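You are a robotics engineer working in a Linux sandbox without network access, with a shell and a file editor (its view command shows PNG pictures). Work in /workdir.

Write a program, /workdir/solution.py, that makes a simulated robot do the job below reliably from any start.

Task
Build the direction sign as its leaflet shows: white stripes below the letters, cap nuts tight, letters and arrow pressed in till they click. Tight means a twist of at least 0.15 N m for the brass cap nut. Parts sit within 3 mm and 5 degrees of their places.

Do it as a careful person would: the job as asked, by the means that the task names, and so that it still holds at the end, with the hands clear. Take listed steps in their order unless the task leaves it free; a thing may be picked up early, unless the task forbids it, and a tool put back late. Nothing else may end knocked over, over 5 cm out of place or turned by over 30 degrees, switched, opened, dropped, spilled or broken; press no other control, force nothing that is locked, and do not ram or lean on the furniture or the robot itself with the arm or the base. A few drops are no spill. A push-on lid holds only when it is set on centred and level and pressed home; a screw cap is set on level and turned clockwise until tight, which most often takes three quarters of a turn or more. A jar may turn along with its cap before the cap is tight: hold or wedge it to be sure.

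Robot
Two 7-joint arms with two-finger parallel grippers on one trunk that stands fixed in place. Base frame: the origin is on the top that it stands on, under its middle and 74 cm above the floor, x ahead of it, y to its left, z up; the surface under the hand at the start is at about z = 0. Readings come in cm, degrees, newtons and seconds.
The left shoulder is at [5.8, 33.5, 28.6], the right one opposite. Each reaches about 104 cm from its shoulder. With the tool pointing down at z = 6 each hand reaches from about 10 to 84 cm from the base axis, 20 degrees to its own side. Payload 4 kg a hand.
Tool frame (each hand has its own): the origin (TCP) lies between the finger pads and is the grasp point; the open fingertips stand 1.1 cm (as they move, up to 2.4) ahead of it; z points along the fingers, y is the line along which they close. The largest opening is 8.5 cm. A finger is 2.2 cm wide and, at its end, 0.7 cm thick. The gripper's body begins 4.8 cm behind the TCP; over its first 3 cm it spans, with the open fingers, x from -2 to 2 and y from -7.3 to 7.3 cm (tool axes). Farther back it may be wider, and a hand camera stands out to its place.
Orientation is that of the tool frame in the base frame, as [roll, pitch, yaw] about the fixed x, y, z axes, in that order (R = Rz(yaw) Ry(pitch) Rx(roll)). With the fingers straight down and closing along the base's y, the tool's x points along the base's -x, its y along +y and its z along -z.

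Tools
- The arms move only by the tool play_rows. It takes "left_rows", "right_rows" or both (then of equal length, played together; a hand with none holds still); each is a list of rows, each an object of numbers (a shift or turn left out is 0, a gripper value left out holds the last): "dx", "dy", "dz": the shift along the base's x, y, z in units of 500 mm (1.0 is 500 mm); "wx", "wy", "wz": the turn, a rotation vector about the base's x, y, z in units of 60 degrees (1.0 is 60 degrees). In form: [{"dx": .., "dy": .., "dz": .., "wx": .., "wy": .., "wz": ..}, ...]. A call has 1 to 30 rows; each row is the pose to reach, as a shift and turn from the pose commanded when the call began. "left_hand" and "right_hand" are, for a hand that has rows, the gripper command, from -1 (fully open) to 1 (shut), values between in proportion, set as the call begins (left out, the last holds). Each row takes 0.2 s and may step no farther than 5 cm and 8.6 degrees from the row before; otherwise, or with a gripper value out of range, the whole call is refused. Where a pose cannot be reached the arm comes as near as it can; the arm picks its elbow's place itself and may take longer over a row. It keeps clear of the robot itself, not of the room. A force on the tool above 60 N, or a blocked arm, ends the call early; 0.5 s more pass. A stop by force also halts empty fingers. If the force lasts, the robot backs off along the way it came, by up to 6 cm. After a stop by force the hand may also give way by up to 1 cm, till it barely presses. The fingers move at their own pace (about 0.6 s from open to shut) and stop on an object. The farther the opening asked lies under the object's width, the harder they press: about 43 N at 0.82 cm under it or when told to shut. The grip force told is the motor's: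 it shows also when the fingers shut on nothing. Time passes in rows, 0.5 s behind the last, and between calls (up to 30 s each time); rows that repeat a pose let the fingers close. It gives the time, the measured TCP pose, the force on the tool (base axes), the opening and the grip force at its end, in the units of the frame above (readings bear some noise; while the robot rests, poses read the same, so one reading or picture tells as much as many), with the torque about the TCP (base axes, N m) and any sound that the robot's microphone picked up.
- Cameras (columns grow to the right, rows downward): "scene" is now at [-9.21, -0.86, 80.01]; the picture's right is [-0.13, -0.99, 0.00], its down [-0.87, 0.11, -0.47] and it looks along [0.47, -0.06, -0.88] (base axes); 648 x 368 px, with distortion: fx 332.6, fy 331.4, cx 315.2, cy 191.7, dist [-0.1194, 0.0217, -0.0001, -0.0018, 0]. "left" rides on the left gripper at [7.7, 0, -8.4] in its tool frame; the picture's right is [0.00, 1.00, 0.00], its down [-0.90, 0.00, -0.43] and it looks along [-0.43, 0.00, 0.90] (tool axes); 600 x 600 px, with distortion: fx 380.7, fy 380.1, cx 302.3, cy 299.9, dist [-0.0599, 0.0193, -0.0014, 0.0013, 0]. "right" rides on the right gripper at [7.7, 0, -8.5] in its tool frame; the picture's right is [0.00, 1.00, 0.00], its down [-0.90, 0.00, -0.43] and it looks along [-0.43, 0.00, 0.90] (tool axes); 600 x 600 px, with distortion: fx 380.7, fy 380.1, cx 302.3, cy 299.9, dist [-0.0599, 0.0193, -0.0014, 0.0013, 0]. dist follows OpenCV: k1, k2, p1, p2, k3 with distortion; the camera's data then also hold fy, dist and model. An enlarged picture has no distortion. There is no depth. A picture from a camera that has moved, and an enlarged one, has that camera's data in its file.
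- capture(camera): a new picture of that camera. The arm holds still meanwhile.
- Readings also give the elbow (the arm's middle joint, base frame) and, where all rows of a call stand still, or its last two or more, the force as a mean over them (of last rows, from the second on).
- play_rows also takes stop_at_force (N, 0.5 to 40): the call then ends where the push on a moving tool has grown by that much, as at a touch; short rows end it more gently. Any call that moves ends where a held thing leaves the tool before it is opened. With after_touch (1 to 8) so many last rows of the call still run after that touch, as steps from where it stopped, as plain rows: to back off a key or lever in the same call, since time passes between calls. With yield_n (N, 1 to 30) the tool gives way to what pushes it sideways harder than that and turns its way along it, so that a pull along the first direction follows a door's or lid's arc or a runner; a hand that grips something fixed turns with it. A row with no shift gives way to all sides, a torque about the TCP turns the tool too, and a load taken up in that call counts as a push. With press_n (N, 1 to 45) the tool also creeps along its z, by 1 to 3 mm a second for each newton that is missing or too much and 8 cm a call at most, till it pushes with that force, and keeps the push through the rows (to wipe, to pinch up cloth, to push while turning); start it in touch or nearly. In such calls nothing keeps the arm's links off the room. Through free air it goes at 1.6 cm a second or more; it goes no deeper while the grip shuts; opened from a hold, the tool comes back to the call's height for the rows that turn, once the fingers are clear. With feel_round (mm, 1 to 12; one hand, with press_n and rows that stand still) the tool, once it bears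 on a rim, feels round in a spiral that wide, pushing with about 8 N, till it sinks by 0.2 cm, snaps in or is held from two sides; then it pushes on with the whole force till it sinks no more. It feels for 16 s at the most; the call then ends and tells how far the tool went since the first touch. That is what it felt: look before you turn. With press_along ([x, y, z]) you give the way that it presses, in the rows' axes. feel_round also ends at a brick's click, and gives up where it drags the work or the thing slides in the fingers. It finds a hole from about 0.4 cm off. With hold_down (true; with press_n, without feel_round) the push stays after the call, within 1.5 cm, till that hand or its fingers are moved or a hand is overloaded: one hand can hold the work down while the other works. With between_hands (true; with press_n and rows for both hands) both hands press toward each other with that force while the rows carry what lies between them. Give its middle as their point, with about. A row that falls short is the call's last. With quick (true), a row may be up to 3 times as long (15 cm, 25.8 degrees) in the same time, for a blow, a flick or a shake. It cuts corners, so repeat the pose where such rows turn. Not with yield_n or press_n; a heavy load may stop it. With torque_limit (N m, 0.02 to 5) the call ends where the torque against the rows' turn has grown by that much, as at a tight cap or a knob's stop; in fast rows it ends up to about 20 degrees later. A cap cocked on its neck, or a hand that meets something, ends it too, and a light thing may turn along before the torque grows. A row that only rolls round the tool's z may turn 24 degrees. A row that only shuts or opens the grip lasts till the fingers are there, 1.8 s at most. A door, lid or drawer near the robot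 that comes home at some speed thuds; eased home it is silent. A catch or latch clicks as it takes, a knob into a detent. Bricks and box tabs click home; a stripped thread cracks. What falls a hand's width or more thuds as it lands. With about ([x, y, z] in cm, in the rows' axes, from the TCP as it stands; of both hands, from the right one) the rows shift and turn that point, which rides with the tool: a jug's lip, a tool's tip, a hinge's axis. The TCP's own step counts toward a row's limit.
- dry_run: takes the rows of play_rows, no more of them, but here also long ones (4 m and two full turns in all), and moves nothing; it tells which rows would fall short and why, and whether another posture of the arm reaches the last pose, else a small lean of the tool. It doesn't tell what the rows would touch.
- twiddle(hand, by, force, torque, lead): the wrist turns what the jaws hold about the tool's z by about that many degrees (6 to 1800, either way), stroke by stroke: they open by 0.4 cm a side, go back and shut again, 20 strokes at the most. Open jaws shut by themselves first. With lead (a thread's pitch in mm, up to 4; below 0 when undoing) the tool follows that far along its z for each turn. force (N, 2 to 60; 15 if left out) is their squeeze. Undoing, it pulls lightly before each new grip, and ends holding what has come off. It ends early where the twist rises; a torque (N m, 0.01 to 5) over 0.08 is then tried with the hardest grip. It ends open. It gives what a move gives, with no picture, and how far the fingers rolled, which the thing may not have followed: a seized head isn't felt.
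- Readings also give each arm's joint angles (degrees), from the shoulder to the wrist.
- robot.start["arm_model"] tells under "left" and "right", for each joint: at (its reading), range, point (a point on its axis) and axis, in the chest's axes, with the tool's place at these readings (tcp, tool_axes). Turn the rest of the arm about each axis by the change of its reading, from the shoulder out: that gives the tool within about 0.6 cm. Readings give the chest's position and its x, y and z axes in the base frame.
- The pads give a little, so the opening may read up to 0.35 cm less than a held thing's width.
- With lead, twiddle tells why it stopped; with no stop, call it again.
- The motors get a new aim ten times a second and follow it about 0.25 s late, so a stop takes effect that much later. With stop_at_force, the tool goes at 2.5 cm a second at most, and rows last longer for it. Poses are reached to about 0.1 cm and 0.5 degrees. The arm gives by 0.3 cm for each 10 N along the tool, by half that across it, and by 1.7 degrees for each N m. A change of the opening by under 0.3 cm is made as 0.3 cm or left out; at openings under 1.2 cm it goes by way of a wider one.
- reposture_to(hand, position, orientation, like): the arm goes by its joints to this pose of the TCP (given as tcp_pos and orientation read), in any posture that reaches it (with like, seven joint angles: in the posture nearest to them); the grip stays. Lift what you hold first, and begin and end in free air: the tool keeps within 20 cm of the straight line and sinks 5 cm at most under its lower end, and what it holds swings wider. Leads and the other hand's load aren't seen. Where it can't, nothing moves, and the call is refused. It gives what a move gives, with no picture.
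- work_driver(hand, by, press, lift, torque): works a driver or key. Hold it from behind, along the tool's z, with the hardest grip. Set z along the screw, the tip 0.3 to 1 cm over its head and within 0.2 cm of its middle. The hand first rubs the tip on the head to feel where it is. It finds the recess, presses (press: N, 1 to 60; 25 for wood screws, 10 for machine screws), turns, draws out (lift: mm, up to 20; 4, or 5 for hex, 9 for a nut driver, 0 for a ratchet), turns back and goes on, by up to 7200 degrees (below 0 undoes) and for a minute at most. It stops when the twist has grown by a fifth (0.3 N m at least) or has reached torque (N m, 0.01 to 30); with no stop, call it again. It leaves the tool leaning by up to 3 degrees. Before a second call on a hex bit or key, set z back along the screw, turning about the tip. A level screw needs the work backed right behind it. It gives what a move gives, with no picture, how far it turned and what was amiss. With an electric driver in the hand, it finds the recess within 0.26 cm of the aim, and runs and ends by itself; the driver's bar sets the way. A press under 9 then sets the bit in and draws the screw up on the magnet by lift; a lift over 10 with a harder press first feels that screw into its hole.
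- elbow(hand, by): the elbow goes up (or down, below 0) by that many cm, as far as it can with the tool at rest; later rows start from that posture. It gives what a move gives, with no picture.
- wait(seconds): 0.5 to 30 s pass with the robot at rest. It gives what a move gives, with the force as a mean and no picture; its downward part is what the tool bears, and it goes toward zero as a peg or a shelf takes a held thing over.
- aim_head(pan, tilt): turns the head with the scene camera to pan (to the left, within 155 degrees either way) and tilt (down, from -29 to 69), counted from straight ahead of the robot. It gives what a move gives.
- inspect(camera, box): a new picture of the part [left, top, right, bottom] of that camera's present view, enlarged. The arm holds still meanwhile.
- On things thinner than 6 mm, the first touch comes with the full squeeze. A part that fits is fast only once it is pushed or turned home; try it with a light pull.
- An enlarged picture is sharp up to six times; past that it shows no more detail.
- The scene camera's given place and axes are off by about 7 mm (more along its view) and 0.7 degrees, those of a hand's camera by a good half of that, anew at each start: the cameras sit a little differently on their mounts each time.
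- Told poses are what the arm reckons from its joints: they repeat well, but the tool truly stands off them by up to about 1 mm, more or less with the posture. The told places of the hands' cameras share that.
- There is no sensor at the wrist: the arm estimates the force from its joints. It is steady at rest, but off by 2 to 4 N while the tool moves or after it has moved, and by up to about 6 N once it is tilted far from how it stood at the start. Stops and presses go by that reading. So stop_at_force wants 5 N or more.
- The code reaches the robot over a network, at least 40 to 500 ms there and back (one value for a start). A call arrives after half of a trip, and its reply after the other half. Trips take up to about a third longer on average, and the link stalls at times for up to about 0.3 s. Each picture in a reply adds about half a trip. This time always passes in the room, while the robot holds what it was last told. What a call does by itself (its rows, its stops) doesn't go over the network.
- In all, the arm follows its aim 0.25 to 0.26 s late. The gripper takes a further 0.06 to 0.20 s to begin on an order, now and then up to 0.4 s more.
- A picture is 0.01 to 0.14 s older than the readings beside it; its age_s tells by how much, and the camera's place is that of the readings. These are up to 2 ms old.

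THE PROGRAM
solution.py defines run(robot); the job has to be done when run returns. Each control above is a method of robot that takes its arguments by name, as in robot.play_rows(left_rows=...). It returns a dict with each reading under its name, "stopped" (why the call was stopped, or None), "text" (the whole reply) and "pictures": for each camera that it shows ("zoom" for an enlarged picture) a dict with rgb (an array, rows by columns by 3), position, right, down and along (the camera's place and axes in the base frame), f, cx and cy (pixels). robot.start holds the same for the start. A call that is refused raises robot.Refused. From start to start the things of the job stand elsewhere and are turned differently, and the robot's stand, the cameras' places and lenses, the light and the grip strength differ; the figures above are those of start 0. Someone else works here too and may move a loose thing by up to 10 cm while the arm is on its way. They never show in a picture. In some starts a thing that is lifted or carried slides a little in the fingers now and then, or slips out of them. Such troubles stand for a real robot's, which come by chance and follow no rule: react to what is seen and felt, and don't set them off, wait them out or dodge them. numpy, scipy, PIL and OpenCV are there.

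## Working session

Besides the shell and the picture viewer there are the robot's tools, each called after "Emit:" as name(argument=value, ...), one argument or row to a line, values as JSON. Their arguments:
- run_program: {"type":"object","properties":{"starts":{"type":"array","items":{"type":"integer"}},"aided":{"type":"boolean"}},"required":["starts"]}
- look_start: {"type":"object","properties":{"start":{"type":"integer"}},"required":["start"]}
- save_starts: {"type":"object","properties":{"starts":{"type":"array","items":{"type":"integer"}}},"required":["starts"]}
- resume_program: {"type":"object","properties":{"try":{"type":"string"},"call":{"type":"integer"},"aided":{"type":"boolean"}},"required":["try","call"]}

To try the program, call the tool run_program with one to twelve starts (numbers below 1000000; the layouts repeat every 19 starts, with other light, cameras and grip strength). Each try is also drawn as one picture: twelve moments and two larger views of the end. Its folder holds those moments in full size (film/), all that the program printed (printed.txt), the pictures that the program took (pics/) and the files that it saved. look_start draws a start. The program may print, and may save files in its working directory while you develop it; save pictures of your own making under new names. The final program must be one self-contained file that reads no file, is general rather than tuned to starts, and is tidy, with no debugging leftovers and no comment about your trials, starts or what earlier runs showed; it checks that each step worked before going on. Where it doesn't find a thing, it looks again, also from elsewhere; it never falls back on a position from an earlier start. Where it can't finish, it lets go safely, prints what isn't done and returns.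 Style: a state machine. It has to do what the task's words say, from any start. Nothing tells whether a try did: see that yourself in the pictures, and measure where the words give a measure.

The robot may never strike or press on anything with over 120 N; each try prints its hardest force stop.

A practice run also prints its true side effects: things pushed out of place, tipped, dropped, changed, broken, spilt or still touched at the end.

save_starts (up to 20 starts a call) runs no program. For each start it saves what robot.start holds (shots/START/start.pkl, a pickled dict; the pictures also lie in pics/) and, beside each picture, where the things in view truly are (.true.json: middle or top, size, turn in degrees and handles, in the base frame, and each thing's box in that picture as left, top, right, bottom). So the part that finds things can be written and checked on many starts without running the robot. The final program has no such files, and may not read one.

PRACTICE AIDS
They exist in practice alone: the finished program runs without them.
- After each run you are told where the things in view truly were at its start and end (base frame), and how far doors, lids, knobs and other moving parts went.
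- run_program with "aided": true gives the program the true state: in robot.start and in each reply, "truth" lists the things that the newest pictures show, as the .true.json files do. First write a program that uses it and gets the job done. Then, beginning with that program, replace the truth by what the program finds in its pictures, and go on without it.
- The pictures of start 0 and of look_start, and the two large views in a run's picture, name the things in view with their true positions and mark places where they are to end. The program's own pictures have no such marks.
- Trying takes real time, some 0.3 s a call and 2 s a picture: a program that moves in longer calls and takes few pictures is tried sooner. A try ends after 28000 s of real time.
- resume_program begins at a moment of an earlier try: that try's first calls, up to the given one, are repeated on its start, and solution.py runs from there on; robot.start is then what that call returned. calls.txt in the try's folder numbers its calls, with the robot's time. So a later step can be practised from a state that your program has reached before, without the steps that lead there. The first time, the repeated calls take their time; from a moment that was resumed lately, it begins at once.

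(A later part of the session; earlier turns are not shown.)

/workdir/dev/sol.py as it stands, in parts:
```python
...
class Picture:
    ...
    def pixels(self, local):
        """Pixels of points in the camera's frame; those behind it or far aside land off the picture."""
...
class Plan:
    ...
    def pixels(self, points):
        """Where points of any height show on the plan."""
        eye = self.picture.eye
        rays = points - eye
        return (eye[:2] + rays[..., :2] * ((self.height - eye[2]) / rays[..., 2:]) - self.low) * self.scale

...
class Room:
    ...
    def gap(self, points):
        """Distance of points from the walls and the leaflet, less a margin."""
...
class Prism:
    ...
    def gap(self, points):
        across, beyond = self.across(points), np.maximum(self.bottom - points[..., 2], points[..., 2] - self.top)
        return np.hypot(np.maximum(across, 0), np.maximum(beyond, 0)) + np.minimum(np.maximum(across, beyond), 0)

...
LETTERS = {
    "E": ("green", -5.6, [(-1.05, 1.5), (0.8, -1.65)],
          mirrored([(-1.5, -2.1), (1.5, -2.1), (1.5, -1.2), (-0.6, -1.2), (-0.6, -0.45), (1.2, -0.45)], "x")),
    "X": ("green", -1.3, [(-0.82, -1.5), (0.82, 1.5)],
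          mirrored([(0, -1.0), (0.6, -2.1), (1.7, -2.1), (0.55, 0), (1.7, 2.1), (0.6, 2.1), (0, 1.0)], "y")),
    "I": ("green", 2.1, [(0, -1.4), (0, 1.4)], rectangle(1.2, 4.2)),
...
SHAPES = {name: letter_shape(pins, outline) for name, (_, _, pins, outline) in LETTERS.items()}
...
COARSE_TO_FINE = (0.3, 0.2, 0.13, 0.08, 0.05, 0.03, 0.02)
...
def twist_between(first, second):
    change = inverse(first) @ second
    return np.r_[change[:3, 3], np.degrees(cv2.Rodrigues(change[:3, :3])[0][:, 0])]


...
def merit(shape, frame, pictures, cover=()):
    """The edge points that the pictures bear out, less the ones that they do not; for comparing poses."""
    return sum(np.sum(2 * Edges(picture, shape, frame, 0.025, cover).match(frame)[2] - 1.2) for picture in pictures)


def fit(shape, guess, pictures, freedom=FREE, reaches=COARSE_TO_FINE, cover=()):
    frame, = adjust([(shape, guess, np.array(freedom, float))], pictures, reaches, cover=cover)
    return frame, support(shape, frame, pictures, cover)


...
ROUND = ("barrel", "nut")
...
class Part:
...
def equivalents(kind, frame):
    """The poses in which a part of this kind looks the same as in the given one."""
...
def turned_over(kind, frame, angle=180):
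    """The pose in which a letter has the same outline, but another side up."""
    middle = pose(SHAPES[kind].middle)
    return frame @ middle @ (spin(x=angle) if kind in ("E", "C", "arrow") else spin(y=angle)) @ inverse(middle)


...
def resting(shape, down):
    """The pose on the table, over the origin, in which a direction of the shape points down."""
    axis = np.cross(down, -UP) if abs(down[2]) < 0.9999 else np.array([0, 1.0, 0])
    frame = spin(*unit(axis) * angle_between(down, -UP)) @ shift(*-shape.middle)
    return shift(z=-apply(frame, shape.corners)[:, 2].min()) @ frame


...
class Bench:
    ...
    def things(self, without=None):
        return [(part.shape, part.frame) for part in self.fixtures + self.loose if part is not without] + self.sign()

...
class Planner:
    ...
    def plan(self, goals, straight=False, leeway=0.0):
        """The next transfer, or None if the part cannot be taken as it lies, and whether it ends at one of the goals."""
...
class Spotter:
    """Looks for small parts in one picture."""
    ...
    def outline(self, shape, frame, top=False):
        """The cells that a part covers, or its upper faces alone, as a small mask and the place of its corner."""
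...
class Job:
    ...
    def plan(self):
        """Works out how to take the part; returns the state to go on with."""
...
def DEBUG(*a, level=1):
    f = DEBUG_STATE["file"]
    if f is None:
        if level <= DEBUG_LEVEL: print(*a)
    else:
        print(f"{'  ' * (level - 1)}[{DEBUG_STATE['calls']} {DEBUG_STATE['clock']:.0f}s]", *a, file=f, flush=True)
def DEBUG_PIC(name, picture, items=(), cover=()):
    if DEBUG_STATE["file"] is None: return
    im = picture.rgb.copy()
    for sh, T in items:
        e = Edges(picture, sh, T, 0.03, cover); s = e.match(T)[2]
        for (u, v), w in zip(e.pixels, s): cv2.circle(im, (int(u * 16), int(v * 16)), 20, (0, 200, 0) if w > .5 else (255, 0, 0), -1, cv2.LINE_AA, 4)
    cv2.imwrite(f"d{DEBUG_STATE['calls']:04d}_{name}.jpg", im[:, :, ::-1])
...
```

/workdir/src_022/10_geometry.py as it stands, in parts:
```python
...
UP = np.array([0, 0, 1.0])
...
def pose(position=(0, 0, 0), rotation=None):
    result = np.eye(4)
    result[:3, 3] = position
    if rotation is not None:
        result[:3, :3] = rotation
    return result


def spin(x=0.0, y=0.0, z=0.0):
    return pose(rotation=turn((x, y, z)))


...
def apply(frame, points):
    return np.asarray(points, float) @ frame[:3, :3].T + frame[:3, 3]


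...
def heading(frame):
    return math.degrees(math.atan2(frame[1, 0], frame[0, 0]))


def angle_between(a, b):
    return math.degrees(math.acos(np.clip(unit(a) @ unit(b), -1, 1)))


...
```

View /workdir/view/a.png

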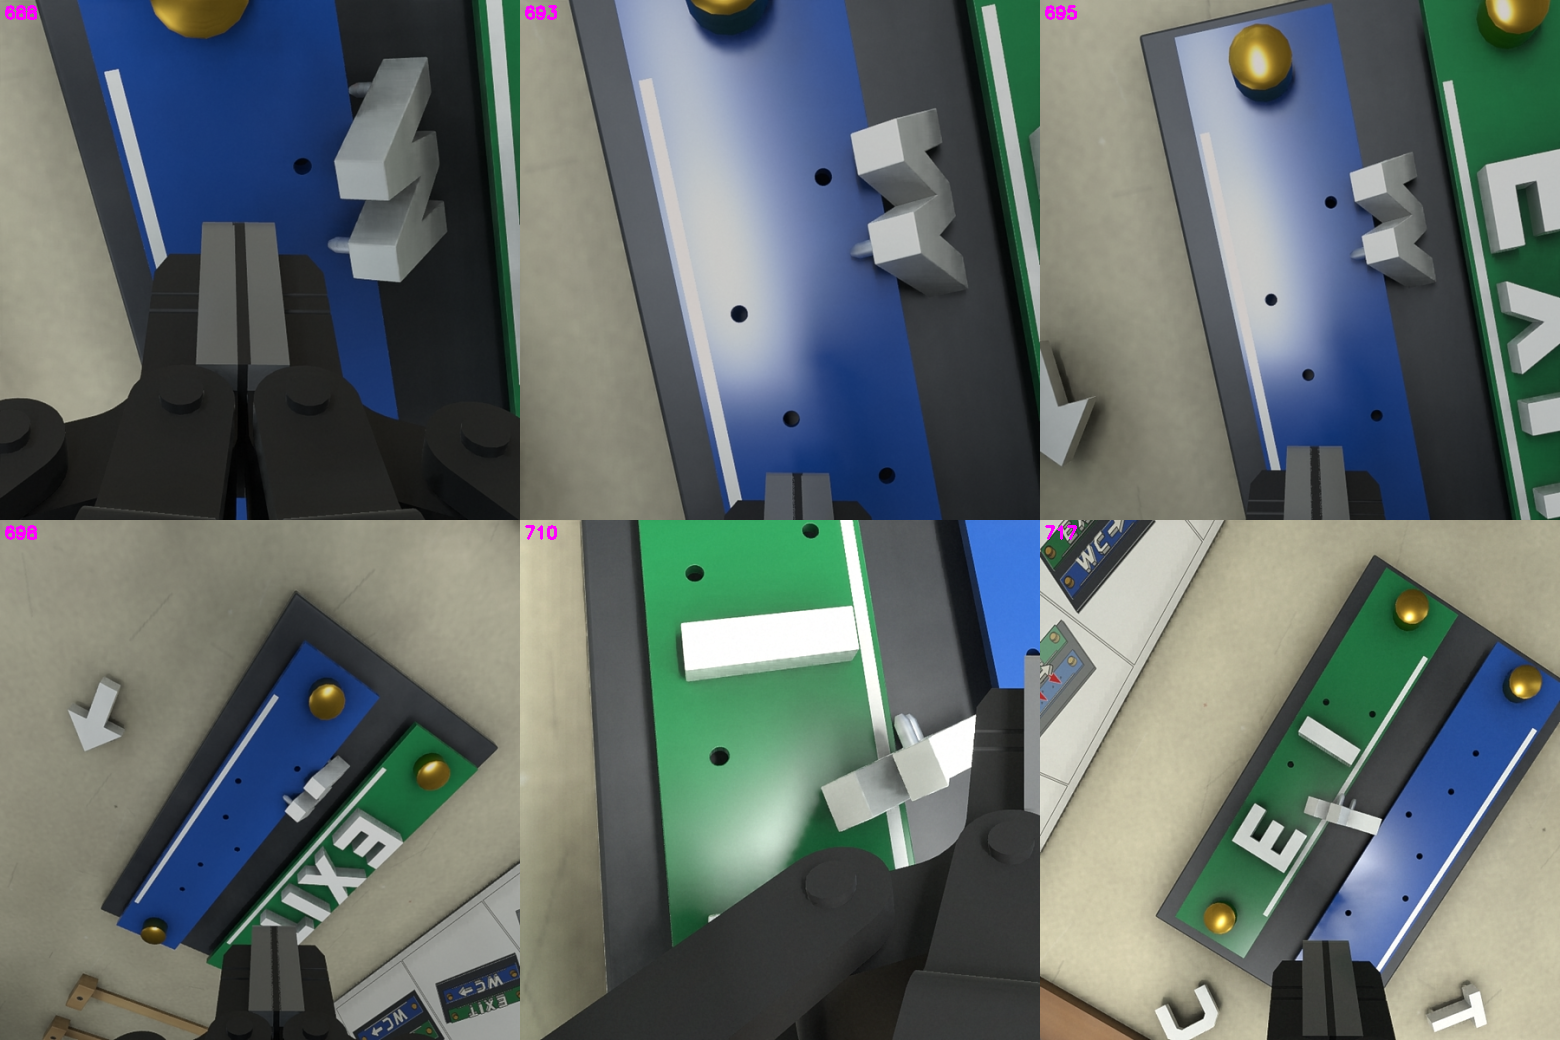

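```bash
cd /workdir && cat src/25_pictures.py src/45_fitting.py
```

```text
# ---------------------------------------------------------------- pictures

class Camera:
    """A camera, with the errors that the program finds in its told place and in the joints that carry it."""

    def __init__(self, name, start):
        self.name = name
        self.correction, self.offsets = np.eye(4), np.zeros(7)
        self.first = Picture(self, start["pictures"][name])
        self.mount = inverse(tool_pose(start, name)) @ self.first.told if name in HANDS else None

    def arm_error(self, levers):
        """What takes a told pose to the true one."""
        return np.eye(4) + (self.offsets @ levers.reshape(7, 16)).reshape(4, 4)

    def on(self, tool):
        """The frame of a hand camera at a tool pose."""
        return tool @ self.mount @ self.correction

    def box_round(self, tool, point, radius):
        local = apply(inverse(self.on(tool)), point)
        centre = self.first.pixels(local[None])[0]
        size = np.array(self.first.rgb.shape[1::-1])
        half = np.clip(radius * self.first.focal[0] / max(local[2], 1) * np.linalg.norm(local) / max(local[2], 1), 50, size.min() / 2)
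        centre = np.clip(centre, half, size - half)
        return (*(centre - half), *(centre + half))


class Picture:
    def __init__(self, camera, data):
        self.camera = camera
        self.rgb = np.ascontiguousarray(data["rgb"])
        axes = np.array([data["right"], data["down"], data["along"]], float).T
        self.told = pose(data["position"], Rotation.from_matrix(axes).as_matrix())
        self.focal = np.array([data["f"], data.get("fy", data["f"])])
        self.centre = np.array([data["cx"], data["cy"]]) - 0.5       # counted from the first pixel's middle
        self.distortion = np.array(data.get("dist", np.zeros(5)), float)
        self.levers = np.zeros((7, 4, 4))   # of the arm that carries the camera
        self.smoothed = {}
        self.cover = []                     # shapes and poses of what stands in the view
        self.spheres = np.zeros((0, 4))     # and the robot's arms and mast

    @property
    def frame(self):
        return self.camera.arm_error(self.levers) @ self.told @ self.camera.correction

    @property
    def eye(self):
        return self.frame[:3, 3]

    def pixels(self, local):
        """Pixels of points in the camera's frame; those behind it or far aside land off the picture."""
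        depth = np.maximum(local[..., 2], 1e-3)
        x, y = np.clip(local[..., 0] / depth, -1.5, 1.5), np.clip(local[..., 1] / depth, -1.5, 1.5)
        if self.distortion.any():
            k1, k2, p1, p2, k3 = self.distortion
            r2 = x * x + y * y
            gain = 1 + r2 * (k1 + r2 * (k2 + r2 * k3))
            x, y = x * gain + 2 * p1 * x * y + p2 * (r2 + 2 * x * x), y * gain + p1 * (r2 + 2 * y * y) + 2 * p2 * x * y
        return np.stack([x, y], axis=-1) * self.focal + self.centre

    def project(self, points):
        return self.pixels(apply(inverse(self.frame), points))

    def inside(self, pixels, margin=2):
        return ((pixels > margin) & (pixels < np.array(self.rgb.shape[1::-1]) - 1 - margin)).all(axis=-1)

    def shows(self, points, cover=(), grow=0.08):
        """Which of the points lie in the picture with nothing in front of them."""
        eye = self.eye
        shown = self.inside(self.project(points), 4)
        centres = self.spheres[:, :3] - eye
        rays = points[shown] - eye
        along = np.clip(unit(rays) @ centres.T, 0, np.linalg.norm(rays, axis=1)[:, None])
        aside = np.sum(centres ** 2, axis=1) - 2 * along * (unit(rays) @ centres.T) + along ** 2
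        shown[shown] = (aside > (self.spheres[:, 3] + grow) ** 2).all(axis=1)
        for shape, frame in (*cover, *self.cover):
            back = inverse(frame)
            shown[shown] = ~shape.hides(apply(back, points[shown]), apply(back, eye), grow)
        return shown

    def scale(self, point):
        """Pixels to the centimetre at a point."""
        return self.focal[0] / max(apply(inverse(self.frame), point)[2], 1.0)

    def sample(self, pixels, blur=0.0):
        """Colours at a two-dimensional array of pixels."""
        blur = round(blur * 2) / 2
        if blur not in self.smoothed:
            image = self.rgb.astype(np.float32)
            self.smoothed[blur] = cv2.GaussianBlur(image, (0, 0), blur) if blur else image
        pixels = pixels.astype(np.float32)
        return cv2.remap(self.smoothed[blur], pixels[..., 0], pixels[..., 1], cv2.INTER_LINEAR,
                         borderMode=cv2.BORDER_REPLICATE)


class Plan:
    """A part of a picture redrawn as seen from straight above, on a level plane."""

    def __init__(self, picture, low, high, height, scale):
        self.picture, self.low, self.scale, self.height = picture, np.array(low, float), scale, height
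        self.columns, self.rows = np.ceil((np.array(high) - self.low) * scale).astype(int)
        self.coarse = self.places(np.stack(np.meshgrid(np.arange(-3, self.columns + 6, 3), np.arange(-3, self.rows + 6, 3)), axis=-1))
        self.cells = self.places(np.moveaxis(np.indices((self.rows, self.columns))[::-1], 0, -1))
        self.visible = self.clear_of((), 0.4)
        blur = 0.4 * picture.scale(self.coarse.mean(axis=(0, 1))) / scale
        logs = np.log(picture.sample(self.refined(picture.project(self.coarse)), np.clip(blur, 1, 4)) + 8)
        self.colours = np.stack([logs[..., 2] - logs[..., 0], logs[..., 1] - logs[..., 0], logs.mean(axis=-1)])

    def refined(self, coarse):
        rows, columns = (np.indices((self.rows, self.columns), np.float32) + 3) / 3
        return cv2.remap(coarse.astype(np.float32), columns, rows, cv2.INTER_LINEAR)

    def clear_of(self, cover, grow):
        return self.refined(self.picture.shows(self.coarse.reshape(-1, 3), cover, grow).reshape(self.coarse.shape[:2])) > 0.6

    def places(self, pixels):
        xy = np.asarray(pixels) / self.scale + self.low
        return np.concatenate([xy, np.full((*xy.shape[:-1], 1), self.height)], axis=-1)

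    def pixels(self, points):
        """Where points of any height show on the plan."""
        eye = self.picture.eye
        rays = points - eye
        return (eye[:2] + rays[..., :2] * ((self.height - eye[2]) / rays[..., 2:]) - self.low) * self.scale

    def unlike(self, table):
        """How much bluer, greener and brighter than the cells that show the table each cell is."""
        return self.colours - np.median(self.colours[:, table], axis=1)[:, None, None]

# ---------------------------------------------------------------- fitting shapes to pictures

FREE = (5, 5, 5, 60, 60, 60)                # how far a fit may leave its guess: x, y, z and the turns about them
LEVEL = (5, 5, 0.1, 0.3, 0.3, 60)
ON_LEVEL = (3, 3, 0.005, 0.01, 0.01, 5)
CAMERA_FREEDOM = (1,) * 6 + (0.04,) * 7     # its place on its mount, and the joints that carry it
COARSE_TO_FINE = (0.3, 0.2, 0.13, 0.08, 0.05, 0.03, 0.02)


class Edges:
    """The colour edges that a picture shows near the edges of a shape at a pose."""

    def __init__(self, picture, shape, frame, reach, cover=()):
        self.picture = picture
        local, directions = shape.edges_seen_from(apply(inverse(frame), picture.eye))
        points = apply(frame, local)
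        pixels = picture.project(points)
        along = (picture.project(points + 0.01 * directions @ frame[:3, :3].T) - pixels) * 100
        self.scale = picture.scale(points.mean(axis=0)) if len(points) else 1.0
        keep = picture.shows(points, cover) & (np.linalg.norm(along, axis=1) > 0.25 * self.scale)
        self.local, self.pixels, along = local[keep], pixels[keep], unit(along[keep])
        self.normals = along[:, ::-1] * (1, -1)
        self.lengthwise = np.abs(directions[keep, 0]) > 0.9
        self.width = max(reach * self.scale, 0.7)
        if not len(self.local):
            self.offsets = self.strengths = np.zeros((0, 1))
            return
        step = max(0.5, self.width / 6)
        offsets = np.arange(-17, 18) * step
        lines = self.pixels[:, None] + offsets[:, None] * self.normals[:, None]
        blur = float(np.clip(step, 1.0, 2.5))
        colours = sum(picture.sample(lines + k * blur * along[:, None], blur) for k in (-1.5, 0, 1.5)) / 3
        slope = np.linalg.norm(colours[:, 2:] - colours[:, :-2], axis=2) / (2 * step) * math.hypot(blur, 0.8)
        before, peak, after = slope[:, :-2], slope[:, 1:-1], slope[:, 2:]
        self.offsets = offsets[2:-2] + step * np.clip((after - before) / np.maximum(2 * (2 * peak - before - after), 1e-9), -0.5, 0.5)
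        faint = 1.25 + 0.025 * colours[:, 2:-2].mean(axis=2)
        self.strengths = np.where((peak >= before) & (peak > after), peak ** 2 / (peak ** 2 + faint ** 2), 0)

    def match(self, frame):
        """The points, how far the picture's edges lie from them in pixels, and how sure that is."""
        points = apply(frame, self.local)
        moved = np.sum((self.picture.project(points) - self.pixels) * self.normals, axis=1)
        apart = self.offsets - moved[:, None]
        weights = self.strengths * np.exp(-0.5 * (apart / self.width) ** 2)
        total = weights.sum(axis=1)
        return points, (weights * apart).sum(axis=1) / np.maximum(total, 1e-9), np.minimum(total, 1)

    def slopes(self, points):
        """How the points' pixels move along the normals as the points move."""
        view = self.picture.frame
        local = apply(inverse(view), points)
        across = self.normals * self.picture.focal / local[:, 2:]
        return np.c_[across, -np.sum(across * local[:, :2], axis=1) / local[:, 2]] @ view[:3, :3].T


def twist_rows(slopes, points, frame):
    """Slopes by a shift and a turn in a frame's own axes."""
    rotation = frame[:3, :3]
    return np.c_[slopes @ rotation, np.cross(points - frame[:3, 3], slopes) @ rotation * math.pi / 180]


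def twist_between(first, second):
    change = inverse(first) @ second
    return np.r_[change[:3, 3], np.degrees(cv2.Rodrigues(change[:3, :3])[0][:, 0])]


def twisted(frame, twist):
    return frame @ pose(twist[:3], turn(twist[3:]))


def adjust(items, pictures, reaches=COARSE_TO_FINE, camera=None, cover=()):
    """Fits (shape, guess, freedom) items to the pictures, and with them the errors of a camera if one
    is given. Returns the poses."""
    guesses = [guess for _, guess, _ in items] + ([np.eye(4)] if camera else [])
    frames = guesses[:len(items)] + ([camera.correction] if camera else [])
    stiffness = 1 / np.concatenate([freedom for _, _, freedom in items] + ([CAMERA_FREEDOM] if camera else [])) ** 2
    for reach in reaches:
        found = [(k, Edges(picture, item[0], frames[k], reach, cover)) for k, item in enumerate(items) for picture in pictures]
        for _ in range(3):
            normal = np.diag(stiffness)
            pull = -stiffness * np.concatenate([twist_between(*pair) for pair in zip(guesses, frames)] + ([camera.offsets] if camera else []))
            for k, edges in found:
                points, apart, sure = edges.match(frames[k])
                slopes = edges.slopes(points)
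                rows = np.zeros((len(points), len(pull)))
                rows[:, 6 * k:6 * k + 6] = twist_rows(slopes, points, frames[k])
                if camera:
                    rows[:, -13:-7] = -twist_rows(slopes, points, edges.picture.frame)
                    rows[:, -7:] = -np.transpose([np.sum(slopes * apply(lever, points), axis=1) for lever in edges.picture.levers])
                weights = sure / (1.5 * edges.width) ** 2
                normal += rows.T @ (rows * weights[:, None])
                pull += rows.T @ (apart * weights)
            change = np.linalg.solve(normal, pull)
            frames = [twisted(frame, change[6 * k:6 * k + 6]) for k, frame in enumerate(frames)]
            if camera:
                camera.correction, camera.offsets = frames[-1], camera.offsets + change[-7:]
    return frames[:len(items)]


def support(shape, frame, pictures, cover=(), reach=0.03):
    """How much of a shape's edges the pictures bear out, from 0 to 1."""
    shares = []
    for picture in pictures:
        sure = Edges(picture, shape, frame, reach, cover).match(frame)[2]
        shares.append(sure.sum() / max(len(sure), 25))
    return float(np.mean(shares))


def firm_support(shape, frame, pictures, cover=()):
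    """The support of the edges along a long shape or that of the others, whichever is less."""
    edges = [Edges(picture, shape, frame, 0.04, cover) for picture in pictures]
    sure = np.concatenate([found.match(frame)[2] for found in edges])
    lengthwise = np.concatenate([found.lengthwise for found in edges])
    return min(sure[group].sum() / max(group.sum(), 12) for group in (lengthwise, ~lengthwise))


def merit(shape, frame, pictures, cover=()):
    """The edge points that the pictures bear out, less the ones that they do not; for comparing poses."""
    return sum(np.sum(2 * Edges(picture, shape, frame, 0.025, cover).match(frame)[2] - 1.2) for picture in pictures)


def fit(shape, guess, pictures, freedom=FREE, reaches=COARSE_TO_FINE, cover=()):
    frame, = adjust([(shape, guess, np.array(freedom, float))], pictures, reaches, cover=cover)
    return frame, support(shape, frame, pictures, cover)


class Turned:
    """The edges of a shape that lies turned and shifted in its frame."""

    def __init__(self, shape, way):
        self.shape, self.way = shape, way

    def edges_seen_from(self, eye):
        points, directions = self.shape.edges_seen_from(apply(inverse(self.way), eye))
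        return apply(self.way, points), directions @ self.way[:3, :3].T


def fit_lying(shape, guess, pictures, reaches, cover=(), rise=0.01):
    """Fits a shape that may slide and turn on its support, but keeps its slant."""
    level = pose(apply(guess, shape.middle))
    way = inverse(level) @ guess
    level, share = fit(Turned(shape, way), level, pictures, (1, 1, rise, 0.1, 0.1, 30), reaches, cover)
    return level @ way, share
```

```bash
cd /workdir && cat src/40_shapes.py src/60_finding.py; cat exp/drop.py
```

```text
# ---------------------------------------------------------------- the shapes of the parts

def circle(radius, centre=(0, 0), corners=32):
    angles = np.arange(corners) * 2 * math.pi / corners
    return np.c_[np.cos(angles), np.sin(angles)] * radius + centre


def rectangle(length, width, centre=(0, 0)):
    return np.array([(-1, -1), (1, -1), (1, 1), (-1, 1)]) * (length / 2, width / 2) + centre


def mirrored(half, axis):
    """The outline made of a half and its mirror image."""
    half = np.array(half, float)
    other = half[::-1] * ((-1, 1) if axis == "y" else (1, -1))
    return np.array([*half, *(point for point in other if not np.isclose(half, point).all(axis=1).any())])


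def along_outline(outline, spacing):
    """Evenly spread points on an outline, with the outline's direction at each."""
    points, directions = [], []
    for start, end in zip(outline, np.roll(outline, -1, axis=0)):
        count = max(1, round(np.linalg.norm(end - start) / spacing))
        points.append(start + (end - start) * (np.arange(count)[:, None] + 0.5) / count)
        directions.append(np.tile(unit(end - start), (count, 1)))
    return np.concatenate(points), np.concatenate(directions)


class Prism:
    """An anticlockwise outline drawn up from bottom to top, with outlines marked on its top."""

    def __init__(self, outline, bottom, top, spacing=0.15, marks=(), ends=(True, True)):
        self.outline, self.bottom, self.top = np.array(outline, float), bottom, top
        self.low, self.high = self.outline.min(axis=0), self.outline.max(axis=0)
        self.cell = (self.high - self.low + 2).max() / 300
        columns, rows = np.ceil((self.high - self.low + 2) / self.cell).astype(int)
        inside = np.zeros((rows, columns), np.uint8)
        cv2.fillPoly(inside, [np.round((self.outline - self.low + 1) / self.cell * 16).astype(np.int32)], 1, shift=4)
        self.field = self.cell * (cv2.distanceTransform(1 - inside, cv2.DIST_L2, 5)
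                                  - np.maximum(cv2.distanceTransform(inside, cv2.DIST_L2, 5) - 1, 0))
        rows = []

        def add(points, directions, one_face, other_face, sharp):
            rows.append(np.column_stack([np.broadcast_to(value, (len(points), 3)) for value in
                                         (points, directions, one_face, other_face)] + [np.full(len(points), sharp)]))

        points, directions = (np.pad(value, ((0, 0), (0, 1))) for value in along_outline(self.outline, spacing))
        for height, face, shown in zip((bottom, top), (-UP, UP), ends):
            if shown:
                add(points + height * UP, directions, np.cross(directions, UP), face, True)
        normals = np.cross(np.pad(unit(np.roll(self.outline, -1, axis=0) - self.outline), ((0, 0), (0, 1))), UP)
        count = max(1, round((top - bottom) / min(spacing, 0.25)))
        heights = bottom + (top - bottom) * (np.arange(count) + 0.5) / count
        for corner, before, after in zip(self.outline, np.roll(normals, 1, axis=0), normals):
            add(np.c_[np.tile(corner, (count, 1)), heights], UP, before, after, before @ after < 0.9)
        for mark in marks:
            points, directions = (np.pad(value, ((0, 0), (0, 1))) for value in along_outline(np.array(mark), spacing))
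            add(points + top * UP, directions, UP, UP, True)
        self.edges = np.concatenate(rows)

    def moved(self, offset):
        prism = copy.copy(self)
        prism.outline, prism.low, prism.high = (value + offset[:2] for value in (self.outline, self.low, self.high))
        prism.bottom, prism.top = self.bottom + offset[2], self.top + offset[2]
        prism.edges = self.edges + np.pad(offset, (0, 10))
        return prism

    def across(self, points):
        """Signed distance from the outline."""
        index = np.round((points[..., :2] - self.low + 1) / self.cell)
        within = np.clip(index, 0, np.array(self.field.shape[::-1]) - 1).astype(int)
        return self.field[within[..., 1], within[..., 0]] + np.linalg.norm(index - within, axis=-1) * self.cell

    def gap(self, points):
        across, beyond = self.across(points), np.maximum(self.bottom - points[..., 2], points[..., 2] - self.top)
        return np.hypot(np.maximum(across, 0), np.maximum(beyond, 0)) + np.minimum(np.maximum(across, beyond), 0)

    def hides(self, points, eye, grow=0.0):
        """Which points the prism, grown by so much, hides from the eye."""
        rays = eye - points
        rays[np.abs(rays) < 1e-6] = 1e-6
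        low, high = np.r_[self.low, self.bottom + 0.01] - grow, np.r_[self.high, self.top - 0.01] + grow
        first, second = (low - points) / rays, (high - points) / rays
        enter, leave = np.maximum(np.minimum(first, second).max(axis=1), 0), np.minimum(np.maximum(first, second).min(axis=1), 1)
        hidden = leave > enter
        steps = enter[hidden, None] + (leave - enter)[hidden, None] * np.linspace(0.03, 0.97, 9)
        passed = points[hidden, None] + steps[..., None] * rays[hidden, None]
        hidden[hidden] = self.across(passed).min(axis=1) < grow - 0.02 - self.cell / 2
        return hidden


class Shape:
    """A rigid thing made of prisms. Its origin is on its underside."""

    def __init__(self, *prisms):
        self.prisms = prisms
        self.edges = np.concatenate([prism.edges for prism in prisms])
        self.corners = np.concatenate([np.c_[prism.outline, np.full(len(prism.outline), height)]
                                       for prism in prisms for height in (prism.bottom, prism.top)])
        self.outline, self.top = prisms[0].outline, prisms[0].top
        self.low, self.high = self.corners.min(axis=0), self.corners.max(axis=0)
        self.middle = np.array([0, 0, (prisms[0].bottom + self.top) / 2])
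        self.radius = np.linalg.norm(self.corners - self.middle, axis=1).max()

    def filling(self):
        """Points evenly spread through the shape."""
        axes = [np.arange(low + 0.03, high, 0.11) for low, high in zip(self.low, self.high)]
        points = np.stack(np.meshgrid(*axes), axis=-1).reshape(-1, 3)
        return points[self.gap(points) < 0.01]

    def skin(self):
        return self.filling[self.gap(self.filling) > -0.13]

    def gap(self, points):
        return np.min([prism.gap(points) for prism in self.prisms], axis=0)

    def hides(self, points, eye, grow=0.0):
        return np.any([prism.hides(points, eye, grow) for prism in self.prisms], axis=0)

    def edges_seen_from(self, eye):
        """Points on the edges that show from a place, and the edges' directions."""
        rays = unit(eye - self.edges[:, :3])
        one, other = (np.sum(rays * self.edges[:, k:k + 3], axis=1) for k in (6, 9))
        edges = self.edges[np.where(self.edges[:, 12] > 0, np.maximum(one, other) > 0.1, one * other < 0)]
        edges = edges[~self.hides(edges[:, :3], eye)]
        return edges[:, :3], edges[:, 3:6]


PLATE_TOP, STUD_TOP, BARREL_HEIGHT, SLAT_THICKNESS = 1.2, 4.3, 1.8, 0.6
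LETTER_THICKNESS, PIN_LENGTH, BOARD_TOP, REST_TOP, PLATE_ROUNDING = 1.2, 0.8, 1.4, 1.6, 0.12
NUT_WIDTH, NUT_TURNS, NUT_PITCH = 2.19, 6, 0.1
STUD_ALONG, ROW_ACROSS = 12.2, {"green": 4.5, "blue": -4.5}
STUDS = [(along, across) for across in ROW_ACROSS.values() for along in (-STUD_ALONG, STUD_ALONG)]

# For each letter: its slat, its place along the slat, its two pins and its outline.
LETTERS = {
    "E": ("green", -5.6, [(-1.05, 1.5), (0.8, -1.65)],
          mirrored([(-1.5, -2.1), (1.5, -2.1), (1.5, -1.2), (-0.6, -1.2), (-0.6, -0.45), (1.2, -0.45)], "x")),
    "X": ("green", -1.3, [(-0.82, -1.5), (0.82, 1.5)],
          mirrored([(0, -1.0), (0.6, -2.1), (1.7, -2.1), (0.55, 0), (1.7, 2.1), (0.6, 2.1), (0, 1.0)], "y")),
    "I": ("green", 2.1, [(0, -1.4), (0, 1.4)], rectangle(1.2, 4.2)),
    "T": ("green", 5.4, [(-1.0, 1.65), (0, -1.5)],
          mirrored([(0.45, -2.1), (0.45, 1.2), (1.6, 1.2), (1.6, 2.1)], "y")),
    "W": ("blue", -5.2, [(-1.95, 1.5), (1.1, -1.4)],
          mirrored([(0, 0.4), (0.6, -2.1), (1.6, -2.1), (2.6, 2.1), (1.6, 2.1), (1.1, -0.1), (0.5, 2.1)], "y")),
    "C": ("blue", 0.1, [(-1.15, -0.6), (0.9, 1.65)],
          mirrored([(-1.6, -1.3), (-0.8, -2.1), (1.6, -2.1), (1.6, -1.2), (-0.4, -1.2), (-0.7, -0.9)], "x")),
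    "arrow": ("blue", 5.7, [(-1.8, 0), (1.3, 0)],
              mirrored([(-2.6, -0.6), (0.2, -0.6), (0.2, -1.9), (2.6, 0)], "x")),
}
STRIPE = rectangle(21, 0.35, (0, -2.55))
BOARD_HOLES = [(-11.3, 4.02), (-10.33, -2.87), (-8.12, -4.87), (-3.23, -5.18), (1.62, -4.78), (4.76, -2.94), (-8.15, 4.98),
               (-4.76, 4.88), (-3.23, -2.08), (-1.74, 3.18), (1.86, 2.9), (8.38, 4.0), (11.2, 4.0), (4.72, 5.93)]


def slat_shape(colour):
    marks = [circle(0.35, (along, 0), 16) for along in (-STUD_ALONG, STUD_ALONG)] + [STRIPE]
    marks += [circle(0.235, (place + x, y), 12) for slat, place, pins, _ in LETTERS.values() if slat == colour for x, y in pins]
    return Shape(Prism(rectangle(28, 5.8), 0, SLAT_THICKNESS, 0.4, marks))


def pin_prisms(centre):
    return (Prism(circle(0.2, centre, 20), -0.56, 0, 0.08, ends=(False, False)),
            Prism(circle(0.15, centre, 20), -0.7, -0.64, 0.03, ends=(False, False)),
            Prism(circle(0.09, centre, 14), -PIN_LENGTH, -0.77, ends=(True, False)))


def letter_shape(pins, outline):
    return Shape(Prism(outline, 0, LETTER_THICKNESS), *(prism for pin in pins for prism in pin_prisms(pin)))


def stud_prisms(centre):
    return (Prism(circle(0.3, centre, 20), PLATE_TOP, STUD_TOP - 0.15, 0.1),
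            Prism(circle(0.2, centre, 12), STUD_TOP - 0.05, STUD_TOP, ends=(False, True)))


SHAPES = {name: letter_shape(pins, outline) for name, (_, _, pins, outline) in LETTERS.items()}
SHAPES.update(
    green=slat_shape("green"), blue=slat_shape("blue"),
    barrel=Shape(Prism(circle(0.95, corners=48), 0, BARREL_HEIGHT, marks=[circle(0.35, corners=24)]),
                 Prism(circle(0.35, corners=24), 0, 0.02, ends=(True, False))),
    nut=Shape(Prism(circle(NUT_WIDTH / 2, corners=40), 0, 1.17), Prism(circle(0.33, corners=28), 0, 0.02, ends=(True, False)),
              Prism(circle(0.3, corners=16), 1.1, 1.4, ends=(False, False))),
    stripe=Shape(Prism(STRIPE, SLAT_THICKNESS - 0.1, SLAT_THICKNESS, 1.0)),
    rest=Shape(Prism(rectangle(20, 1.6), 0, 0.4, 1.0), *(Prism(rectangle(1.8, 4.4, (x, 0)), 0, REST_TOP, 1.0) for x in (-10, 10))),
    finger=Shape(Prism(rectangle(FINGER_WIDTH, 0.85, (0, 0.425)), -4.0, 0, 1.0),
                 Prism(rectangle(1.8, 0.8, (0, 1.2)), -4.0, -0.6, 1.0),
                 Prism(rectangle(3.0, 3.0, (0, 1.9)), -8.0, -3.3, 1.0),
                 Prism(rectangle(3.0, 3.2, (0, 5.0)), -8.0, -4.3, 1.0)),
    palm=Shape(Prism(rectangle(4.6, 12), -9.0, -4.6, 1.0)),
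    leaflet=Shape(Prism([(0, 0), (16, 0), LEAFLET_TOP], -LEAFLET_WIDTH / 2, LEAFLET_WIDTH / 2, 1.0)),
    stud=Shape(*stud_prisms((0, 0))),
    board=Shape(Prism(rectangle(27, 16), 0, BOARD_TOP, 0.6, [circle(0.34, hole, 12) for hole in BOARD_HOLES])),
    plate=Shape(Prism(rectangle(31, 18), 0, PLATE_TOP - PLATE_ROUNDING, 0.6), *(prism for stud in STUDS for prism in stud_prisms(stud))))

# ---------------------------------------------------------------- finding the large things

def likeness(kind, bluer, greener, brighter):
    """From 0 to 1, how much colours, taken relative to the table's, look like a kind of thing."""
    if kind == "green":
        return ramp(greener, 0.15, 0.4) * ramp(greener - bluer, -0.25, -0.05)
    if kind == "blue":
        return ramp(bluer, 0.5, 0.8) * ramp(bluer - greener, 0.25, 0.45)
    if kind == "board":
        return ramp(greener, -0.08, -0.18)
    if kind == "nut":
        return ramp(bluer, -0.4, -0.7) * ramp(greener - 0.3 * bluer, -0.1, -0.02)
    grey = ramp(bluer, 0.04, 0.12) * ramp(bluer, 0.65, 0.5) * ramp(greener, 0.35, 0.25)
    return grey * ramp(brighter, -0.1, -0.4) if kind == "plate" else grey


def best_patch(plan, evidence, length, width, yaws):
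    """The rectangle that stands out most from the rim round it, and by how much, up to 1."""
    signed = ((2 * evidence - 1) * plan.visible).astype(np.float32)
    half = math.ceil((math.hypot(length, width) / 2 + 2.5) * plan.scale)
    offsets = np.stack(np.meshgrid(*[np.arange(-half, half + 1) / plan.scale] * 2), axis=-1)
    best = (-1.0, None)
    for yaw in yaws:
        gaps = box_gap(offsets @ turn((0, 0, yaw))[:2, :2], (-length / 2, -width / 2), (length / 2, width / 2))
        inside = ramp(gaps * plan.scale, 0.5, -0.5)
        rim = (gaps < 1.5) - inside
        kernel = (inside / inside.sum() - rim / rim.sum()) / 2
        _, score, _, pixel = cv2.minMaxLoc(cv2.filter2D(signed, -1, kernel, borderType=cv2.BORDER_CONSTANT))
        if score > best[0]:
            best = (score, pose(plan.places(pixel) * (1, 1, 0)) @ spin(z=yaw))
    return best


def table_cells(plan, room):
    """Cells that most likely show the bare table."""
    cells = plan.visible & (room.on_table(plan.cells) if room.table else box_gap(plan.cells, (0, -40, -9), (50, 40, 9)) < 0)
    if cells.sum() < 50:
        return cells
    bluer, greener, brighter = plan.colours
    cells &= (greener > -0.2) & (greener < 0.15) & (brighter > np.percentile(brighter[cells], 80) - 0.7)
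    counts, bins = np.histogram(bluer[cells], np.arange(-0.8, 0.3, 0.02))
    return cells & (np.abs(bluer - bins[np.convolve(counts, (1, 2, 3, 2, 1), "same").argmax()]) < 0.08)


def find_large(kind, picture, room, low, high, bearing=()):
    """The pose of the board, the plate or a slat that lies between two corners, or None.
    It may bear things of other kinds."""
    shape, slat = SHAPES[kind], kind in ROW_ACROSS
    plan = Plan(picture, low, high, REST_TOP * slat + shape.top, 2.5)
    table = table_cells(plan, room)
    if not table.any():
        return None
    colours = plan.unlike(table)
    glare = 0.55 * likeness("white", *colours) * ramp(colours[2], -0.7, -0.4)
    evidence = np.max([likeness(name, *colours) for name in (kind, *bearing)] + [glare] * (kind != "board"), axis=0)
    yaws = (0,) if kind == "board" else range(-180, 0, 3)
    score, frame = best_patch(plan, evidence, *(shape.high - shape.low)[:2], yaws)
    DEBUG("large", kind, round(score, 2))
    if score < 0.5:
        return None
    ways = [shift(z=REST_TOP * slat) @ frame @ spin(z=yaw) for yaw in (0, 180)[:1 + slat]]
    found, share = max((fit(shape, way, [picture], LEVEL, (0.4, 0.3, 0.2, 0.1, 0.05)) for way in ways), key=lambda way: way[1])
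    if slat and share < 0.6:        # it may have left its rests and lie at any height and slant
        for way, level in itertools.product(ways, (0, 1.5, 3, 4.5)):
            ray = way[:3, 3] - picture.eye
            other, better = fit(shape, pose(ray * (level - REST_TOP) / ray[2]) @ way, [picture], (3, 3, 1, 5, 5, 5),
                                (0.8, 0.6, 0.4, 0.3, 0.2, 0.1, 0.05))
            if better > share + 0.1:
                found, share = other, better - 0.1
    DEBUG("large fit", kind, found[:3, 3].round(1), round(heading(found)), round(angle_between(found[:3, 2], UP), 1), round(share, 2))
    return found


def find_leaflet(picture, room):
    """The frame in the middle of the leaflet's foot, or None."""
    low, high = room.table
    plan = Plan(picture, (15, low[1]), high, 0.0, 2.5)
    bluer, greener, brighter = plan.unlike(table_cells(plan, room))
    paper = ramp(bluer, 0.03, 0.09) * ramp(bluer, 0.45, 0.35) * ramp(brighter, -0.6, -0.35)
    signed = ((2 * paper - 1) * plan.visible).astype(np.float32)
    offsets = np.stack(np.meshgrid(*[np.arange(-62, 63) / plan.scale] * 2), axis=-1)
    best = (0.4, None)
    for yaw in np.arange(-30, 30.1, 1.5):
        x, y = np.moveaxis(offsets @ turn((0, 0, yaw))[:2, :2], -1, 0)
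        sheet = (x > 0) & (x < 2.5) & (np.abs(y) < LEAFLET_WIDTH / 2)
        rim = (x > -1.5) & (x < 2.5) & (np.abs(y) < LEAFLET_WIDTH / 2 + 2) & ~sheet
        kernel = (sheet / sheet.sum() - rim / rim.sum()) / 2
        _, score, _, pixel = cv2.minMaxLoc(cv2.filter2D(signed, -1, kernel, borderType=cv2.BORDER_CONSTANT))
        if score > best[0]:
            best = (score, pose(plan.places(pixel)) @ spin(z=yaw))
    DEBUG("leaflet", round(best[0], 2))
    return best[1]

# practice only: lets parts fall on their way, to try the recovery
_aim, _dropped, _rng = Job.aim, {}, None
def aim(self):
    global _rng
    body, hand, kind = self.body, self.hand, self.part.kind
    if _rng is None: _rng = np.random.default_rng(int(abs(self.bench.plate.frame[0, 3]) * 1e4) + DROP_SEED)
    first = kind not in _dropped; _dropped[kind] = 1
    if first and _rng.uniform() < DROP_P.get(kind, DROP_P["letter"]) and distance(body.tool(hand), self.tool_for(0)) > 8:
        tool = body.tool(hand)
        for _ in range(20):
            f = _rng.uniform(0.1, 0.9)
            target = pose((self.tool_for(0) - tool)[:3, 3] * (f, f, 0) + (0, 0, _rng.uniform(1, 6))) @ tool
            if kind not in ROW_ACROSS: target = target @ spin(*_rng.uniform(-55, 55, 2))
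            target = body.raised(hand, target)
            if body.reach(hand, [target], TRAVEL_FLOOR)[0] is not None:
                body.travel(hand, target); body.grip(hand, 8.4, 3)
                DEBUG("TESTDROP", kind, target[:3, 3].round(1))
                raise Trouble("test drop")
    return _aim(self)
Job.aim = aim
DROP_SEED, DROP_P = 0, {"letter": 0.6, "nut": 0.5, "barrel": 0.3, "green": 0.15, "blue": 0.15}
```

```bash
cd /workdir && cat > src/64_fallen.py <<'E'

# ---------------------------------------------------------------- finding a part that has fallen any way up

SURE = 0.5          # a part whose worth is less may be something else, or lie otherwise


def lattice(*axes):
    return np.stack(np.meshgrid(*axes), axis=-1).reshape(-1, len(axes))


def attitudes(kind):
    """Poses, with the middle in the origin, that are spread over all the ways in which a part can lie."""
    heights, angles = np.linspace(-0.995, 0.995, 130), np.arange(130) * math.pi * (3 - math.sqrt(5))
    if kind in ROUND:
        heights, angles = np.cos(np.linspace(0, math.pi, 13)), np.zeros(13)
    downs = np.c_[np.sqrt(1 - heights ** 2)[:, None] * np.c_[np.cos(angles), np.sin(angles)], heights]
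    rests = [pose((0, 0, 0), resting(SHAPES[kind], down)[:3, :3]) @ pose(-SHAPES[kind].middle) for down in downs]
    return [spin(z=yaw) @ rest for rest in rests for yaw in range(0, 360, 18)]


class Study:
    """Looks for a part of one kind, round a point, in pictures from several sides."""

    def __init__(self, kind, pictures, bench, room, point, radius):
        self.kind, self.shape, self.pictures, self.bench = kind, SHAPES[kind], pictures, bench
        self.spotters = [Spotter(picture, bench, room, point[:2] - radius - 5, point[:2] + radius + 5) for picture in pictures]
        self.votes = [((2 * spotter.evidence["brass" if kind == "nut" else "white"] - 1) * spotter.plan.visible).astype(np.float32)
                      for spotter in self.spotters]
        self.points = lattice(*[np.arange(-radius, radius, 0.35)] * 2, np.arange(0.3, 8, 0.35)) + point * (1, 1, 0)

    def lumps(self):
        """Middles of the places that most pictures show in the part's colour, the largest first."""
        votes = np.mean([map_coordinates(votes, spotter.plan.pixels(self.points).T[::-1], order=1)
                         for votes, spotter in zip(self.votes, self.spotters)], axis=0)
        points = self.points[votes > 0.35]
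        points = points[self.bench.gap(points) > 0] if len(points) else points
        for _ in range(3):
            if len(points) < 15:
                return
            tree = cKDTree(points)
            near = np.linalg.norm(points - points[tree.query_ball_point(points, 1.2, return_length=True).argmax()], axis=1) < self.shape.radius + 1
            DEBUG("  lump", points[near].mean(axis=0).round(1), near.sum(), level=2)
            yield points[near].mean(axis=0)
            points = points[~near]

    def guesses(self, middle, count=14):
        """The poses near a point whose outlines match the pictures best."""
        places = middle + lattice(*[np.arange(-1.6, 1.7, 0.2)] * 2, np.arange(-2.4, 1.9, 0.3))
        places = places[self.bench.gap(places) > 0]
        views, found = [], []
        for votes, spotter in zip(self.votes, self.spotters):
            centre = np.round(spotter.plan.pixels(middle)).astype(int)
            window = cv2.getRectSubPix(votes, (121, 121), tuple(map(float, centre)))
            views.append((spotter, window, np.round(spotter.plan.pixels(places) - spotter.plan.pixels(middle)).astype(int) - centre + 60))
        for attitude in attitudes(self.kind):
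            scores = np.zeros(len(places))
            for spotter, window, moved in views:
                mask, corner = spotter.outline(self.shape, pose(middle) @ attitude)
                matches = cv2.matchTemplate(window, mask.astype(np.float32), cv2.TM_CCORR)
                scores += matches[tuple(np.clip(moved + corner, 0, np.array(matches.shape[::-1]) - 1).T[::-1])]
            found.append((scores.max(), pose(places[scores.argmax()]) @ attitude))
        chosen = []
        for _, frame in sorted(found, key=lambda guess: -guess[0]):
            if self.sunk(frame) < 1 and not any(np.linalg.norm(twist_between(other, same)[3:]) < 25
                                                for other in chosen for same in equivalents(self.kind, frame)):
                chosen.append(frame)
                if len(chosen) == count:
                    break
        return chosen

    def sunk(self, frame):
        """How deep the part would be in other things, apart from its pins."""
        return max(0.0, -self.bench.gap(apply(frame, self.shape.prisms[0].edges[:, :3])).min())

    def fitted(self, guess):
        """The merit, the pose and the edges' support of a fit."""
        cover = self.bench.things()
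        frame, share = fit(self.shape, guess, self.pictures, (1, 1, 1, 30, 30, 30), (0.4, 0.3) + COARSE_TO_FINE[:-1], cover)
        DEBUG("   study", apply(frame, self.shape.middle).round(1), round(heading(frame)), round(angle_between(frame[:3, 2], UP)), round(share, 2), round(merit(self.shape, frame, self.pictures, cover)), round(self.sunk(frame), 2), level=3)
        return merit(self.shape, frame, self.pictures, cover) - 1000 * max(self.sunk(frame) - 0.3, 0), frame, share

    def part(self):
        """The part as it lies, or None."""
        for middle in self.lumps():
            fits = [self.fitted(guess) for guess in self.guesses(middle)]
            if fits and self.kind in LETTERS:
                best = max(fits, key=lambda way: way[0])[1]
                fits += [self.fitted(turned_over(self.kind, best, angle)) for angle in ((90, 180, 270) if self.kind == "I" else (180,))]
            _, frame, share = max(fits, key=lambda way: way[0], default=(0, None, 0))
            DEBUG("studied", self.kind, middle.round(1), fits and (apply(frame, self.shape.middle).round(2), round(heading(frame)), round(angle_between(frame[:3, 2], UP))), round(share, 2), sorted(round(way[0]) for way in fits)[::-1][:6])
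            if share > SURE:
                DEBUG; [DEBUG_PIC(f"study{k}", picture, [(self.shape, frame)], self.bench.things()) for k, picture in enumerate(self.pictures)]
                return Part(self.kind, frame, share)
        return None
E
sed -n 1,30p src/10_geometry.py
```

```text
import contextlib
import copy
import functools
import itertools
import math

import cv2
import numpy as np
from scipy.optimize import least_squares
from scipy.spatial import ConvexHull
from scipy.spatial.transform import Rotation

# Lengths are in cm, angles in degrees, poses are 4 x 4 matrices in the robot's base frame.

HANDS = ("left", "right")
UP = np.array([0, 0, 1.0])


# ---------------------------------------------------------------- geometry

def turn(vector):
    """Rotation matrix of a rotation vector."""
    return cv2.Rodrigues(np.radians(np.asarray(vector, float)))[0]


def turn_vector(matrix):
    return Rotation.from_matrix(matrix[..., :3, :3]).as_rotvec(degrees=True)


def pose(position=(0, 0, 0), rotation=None):
```

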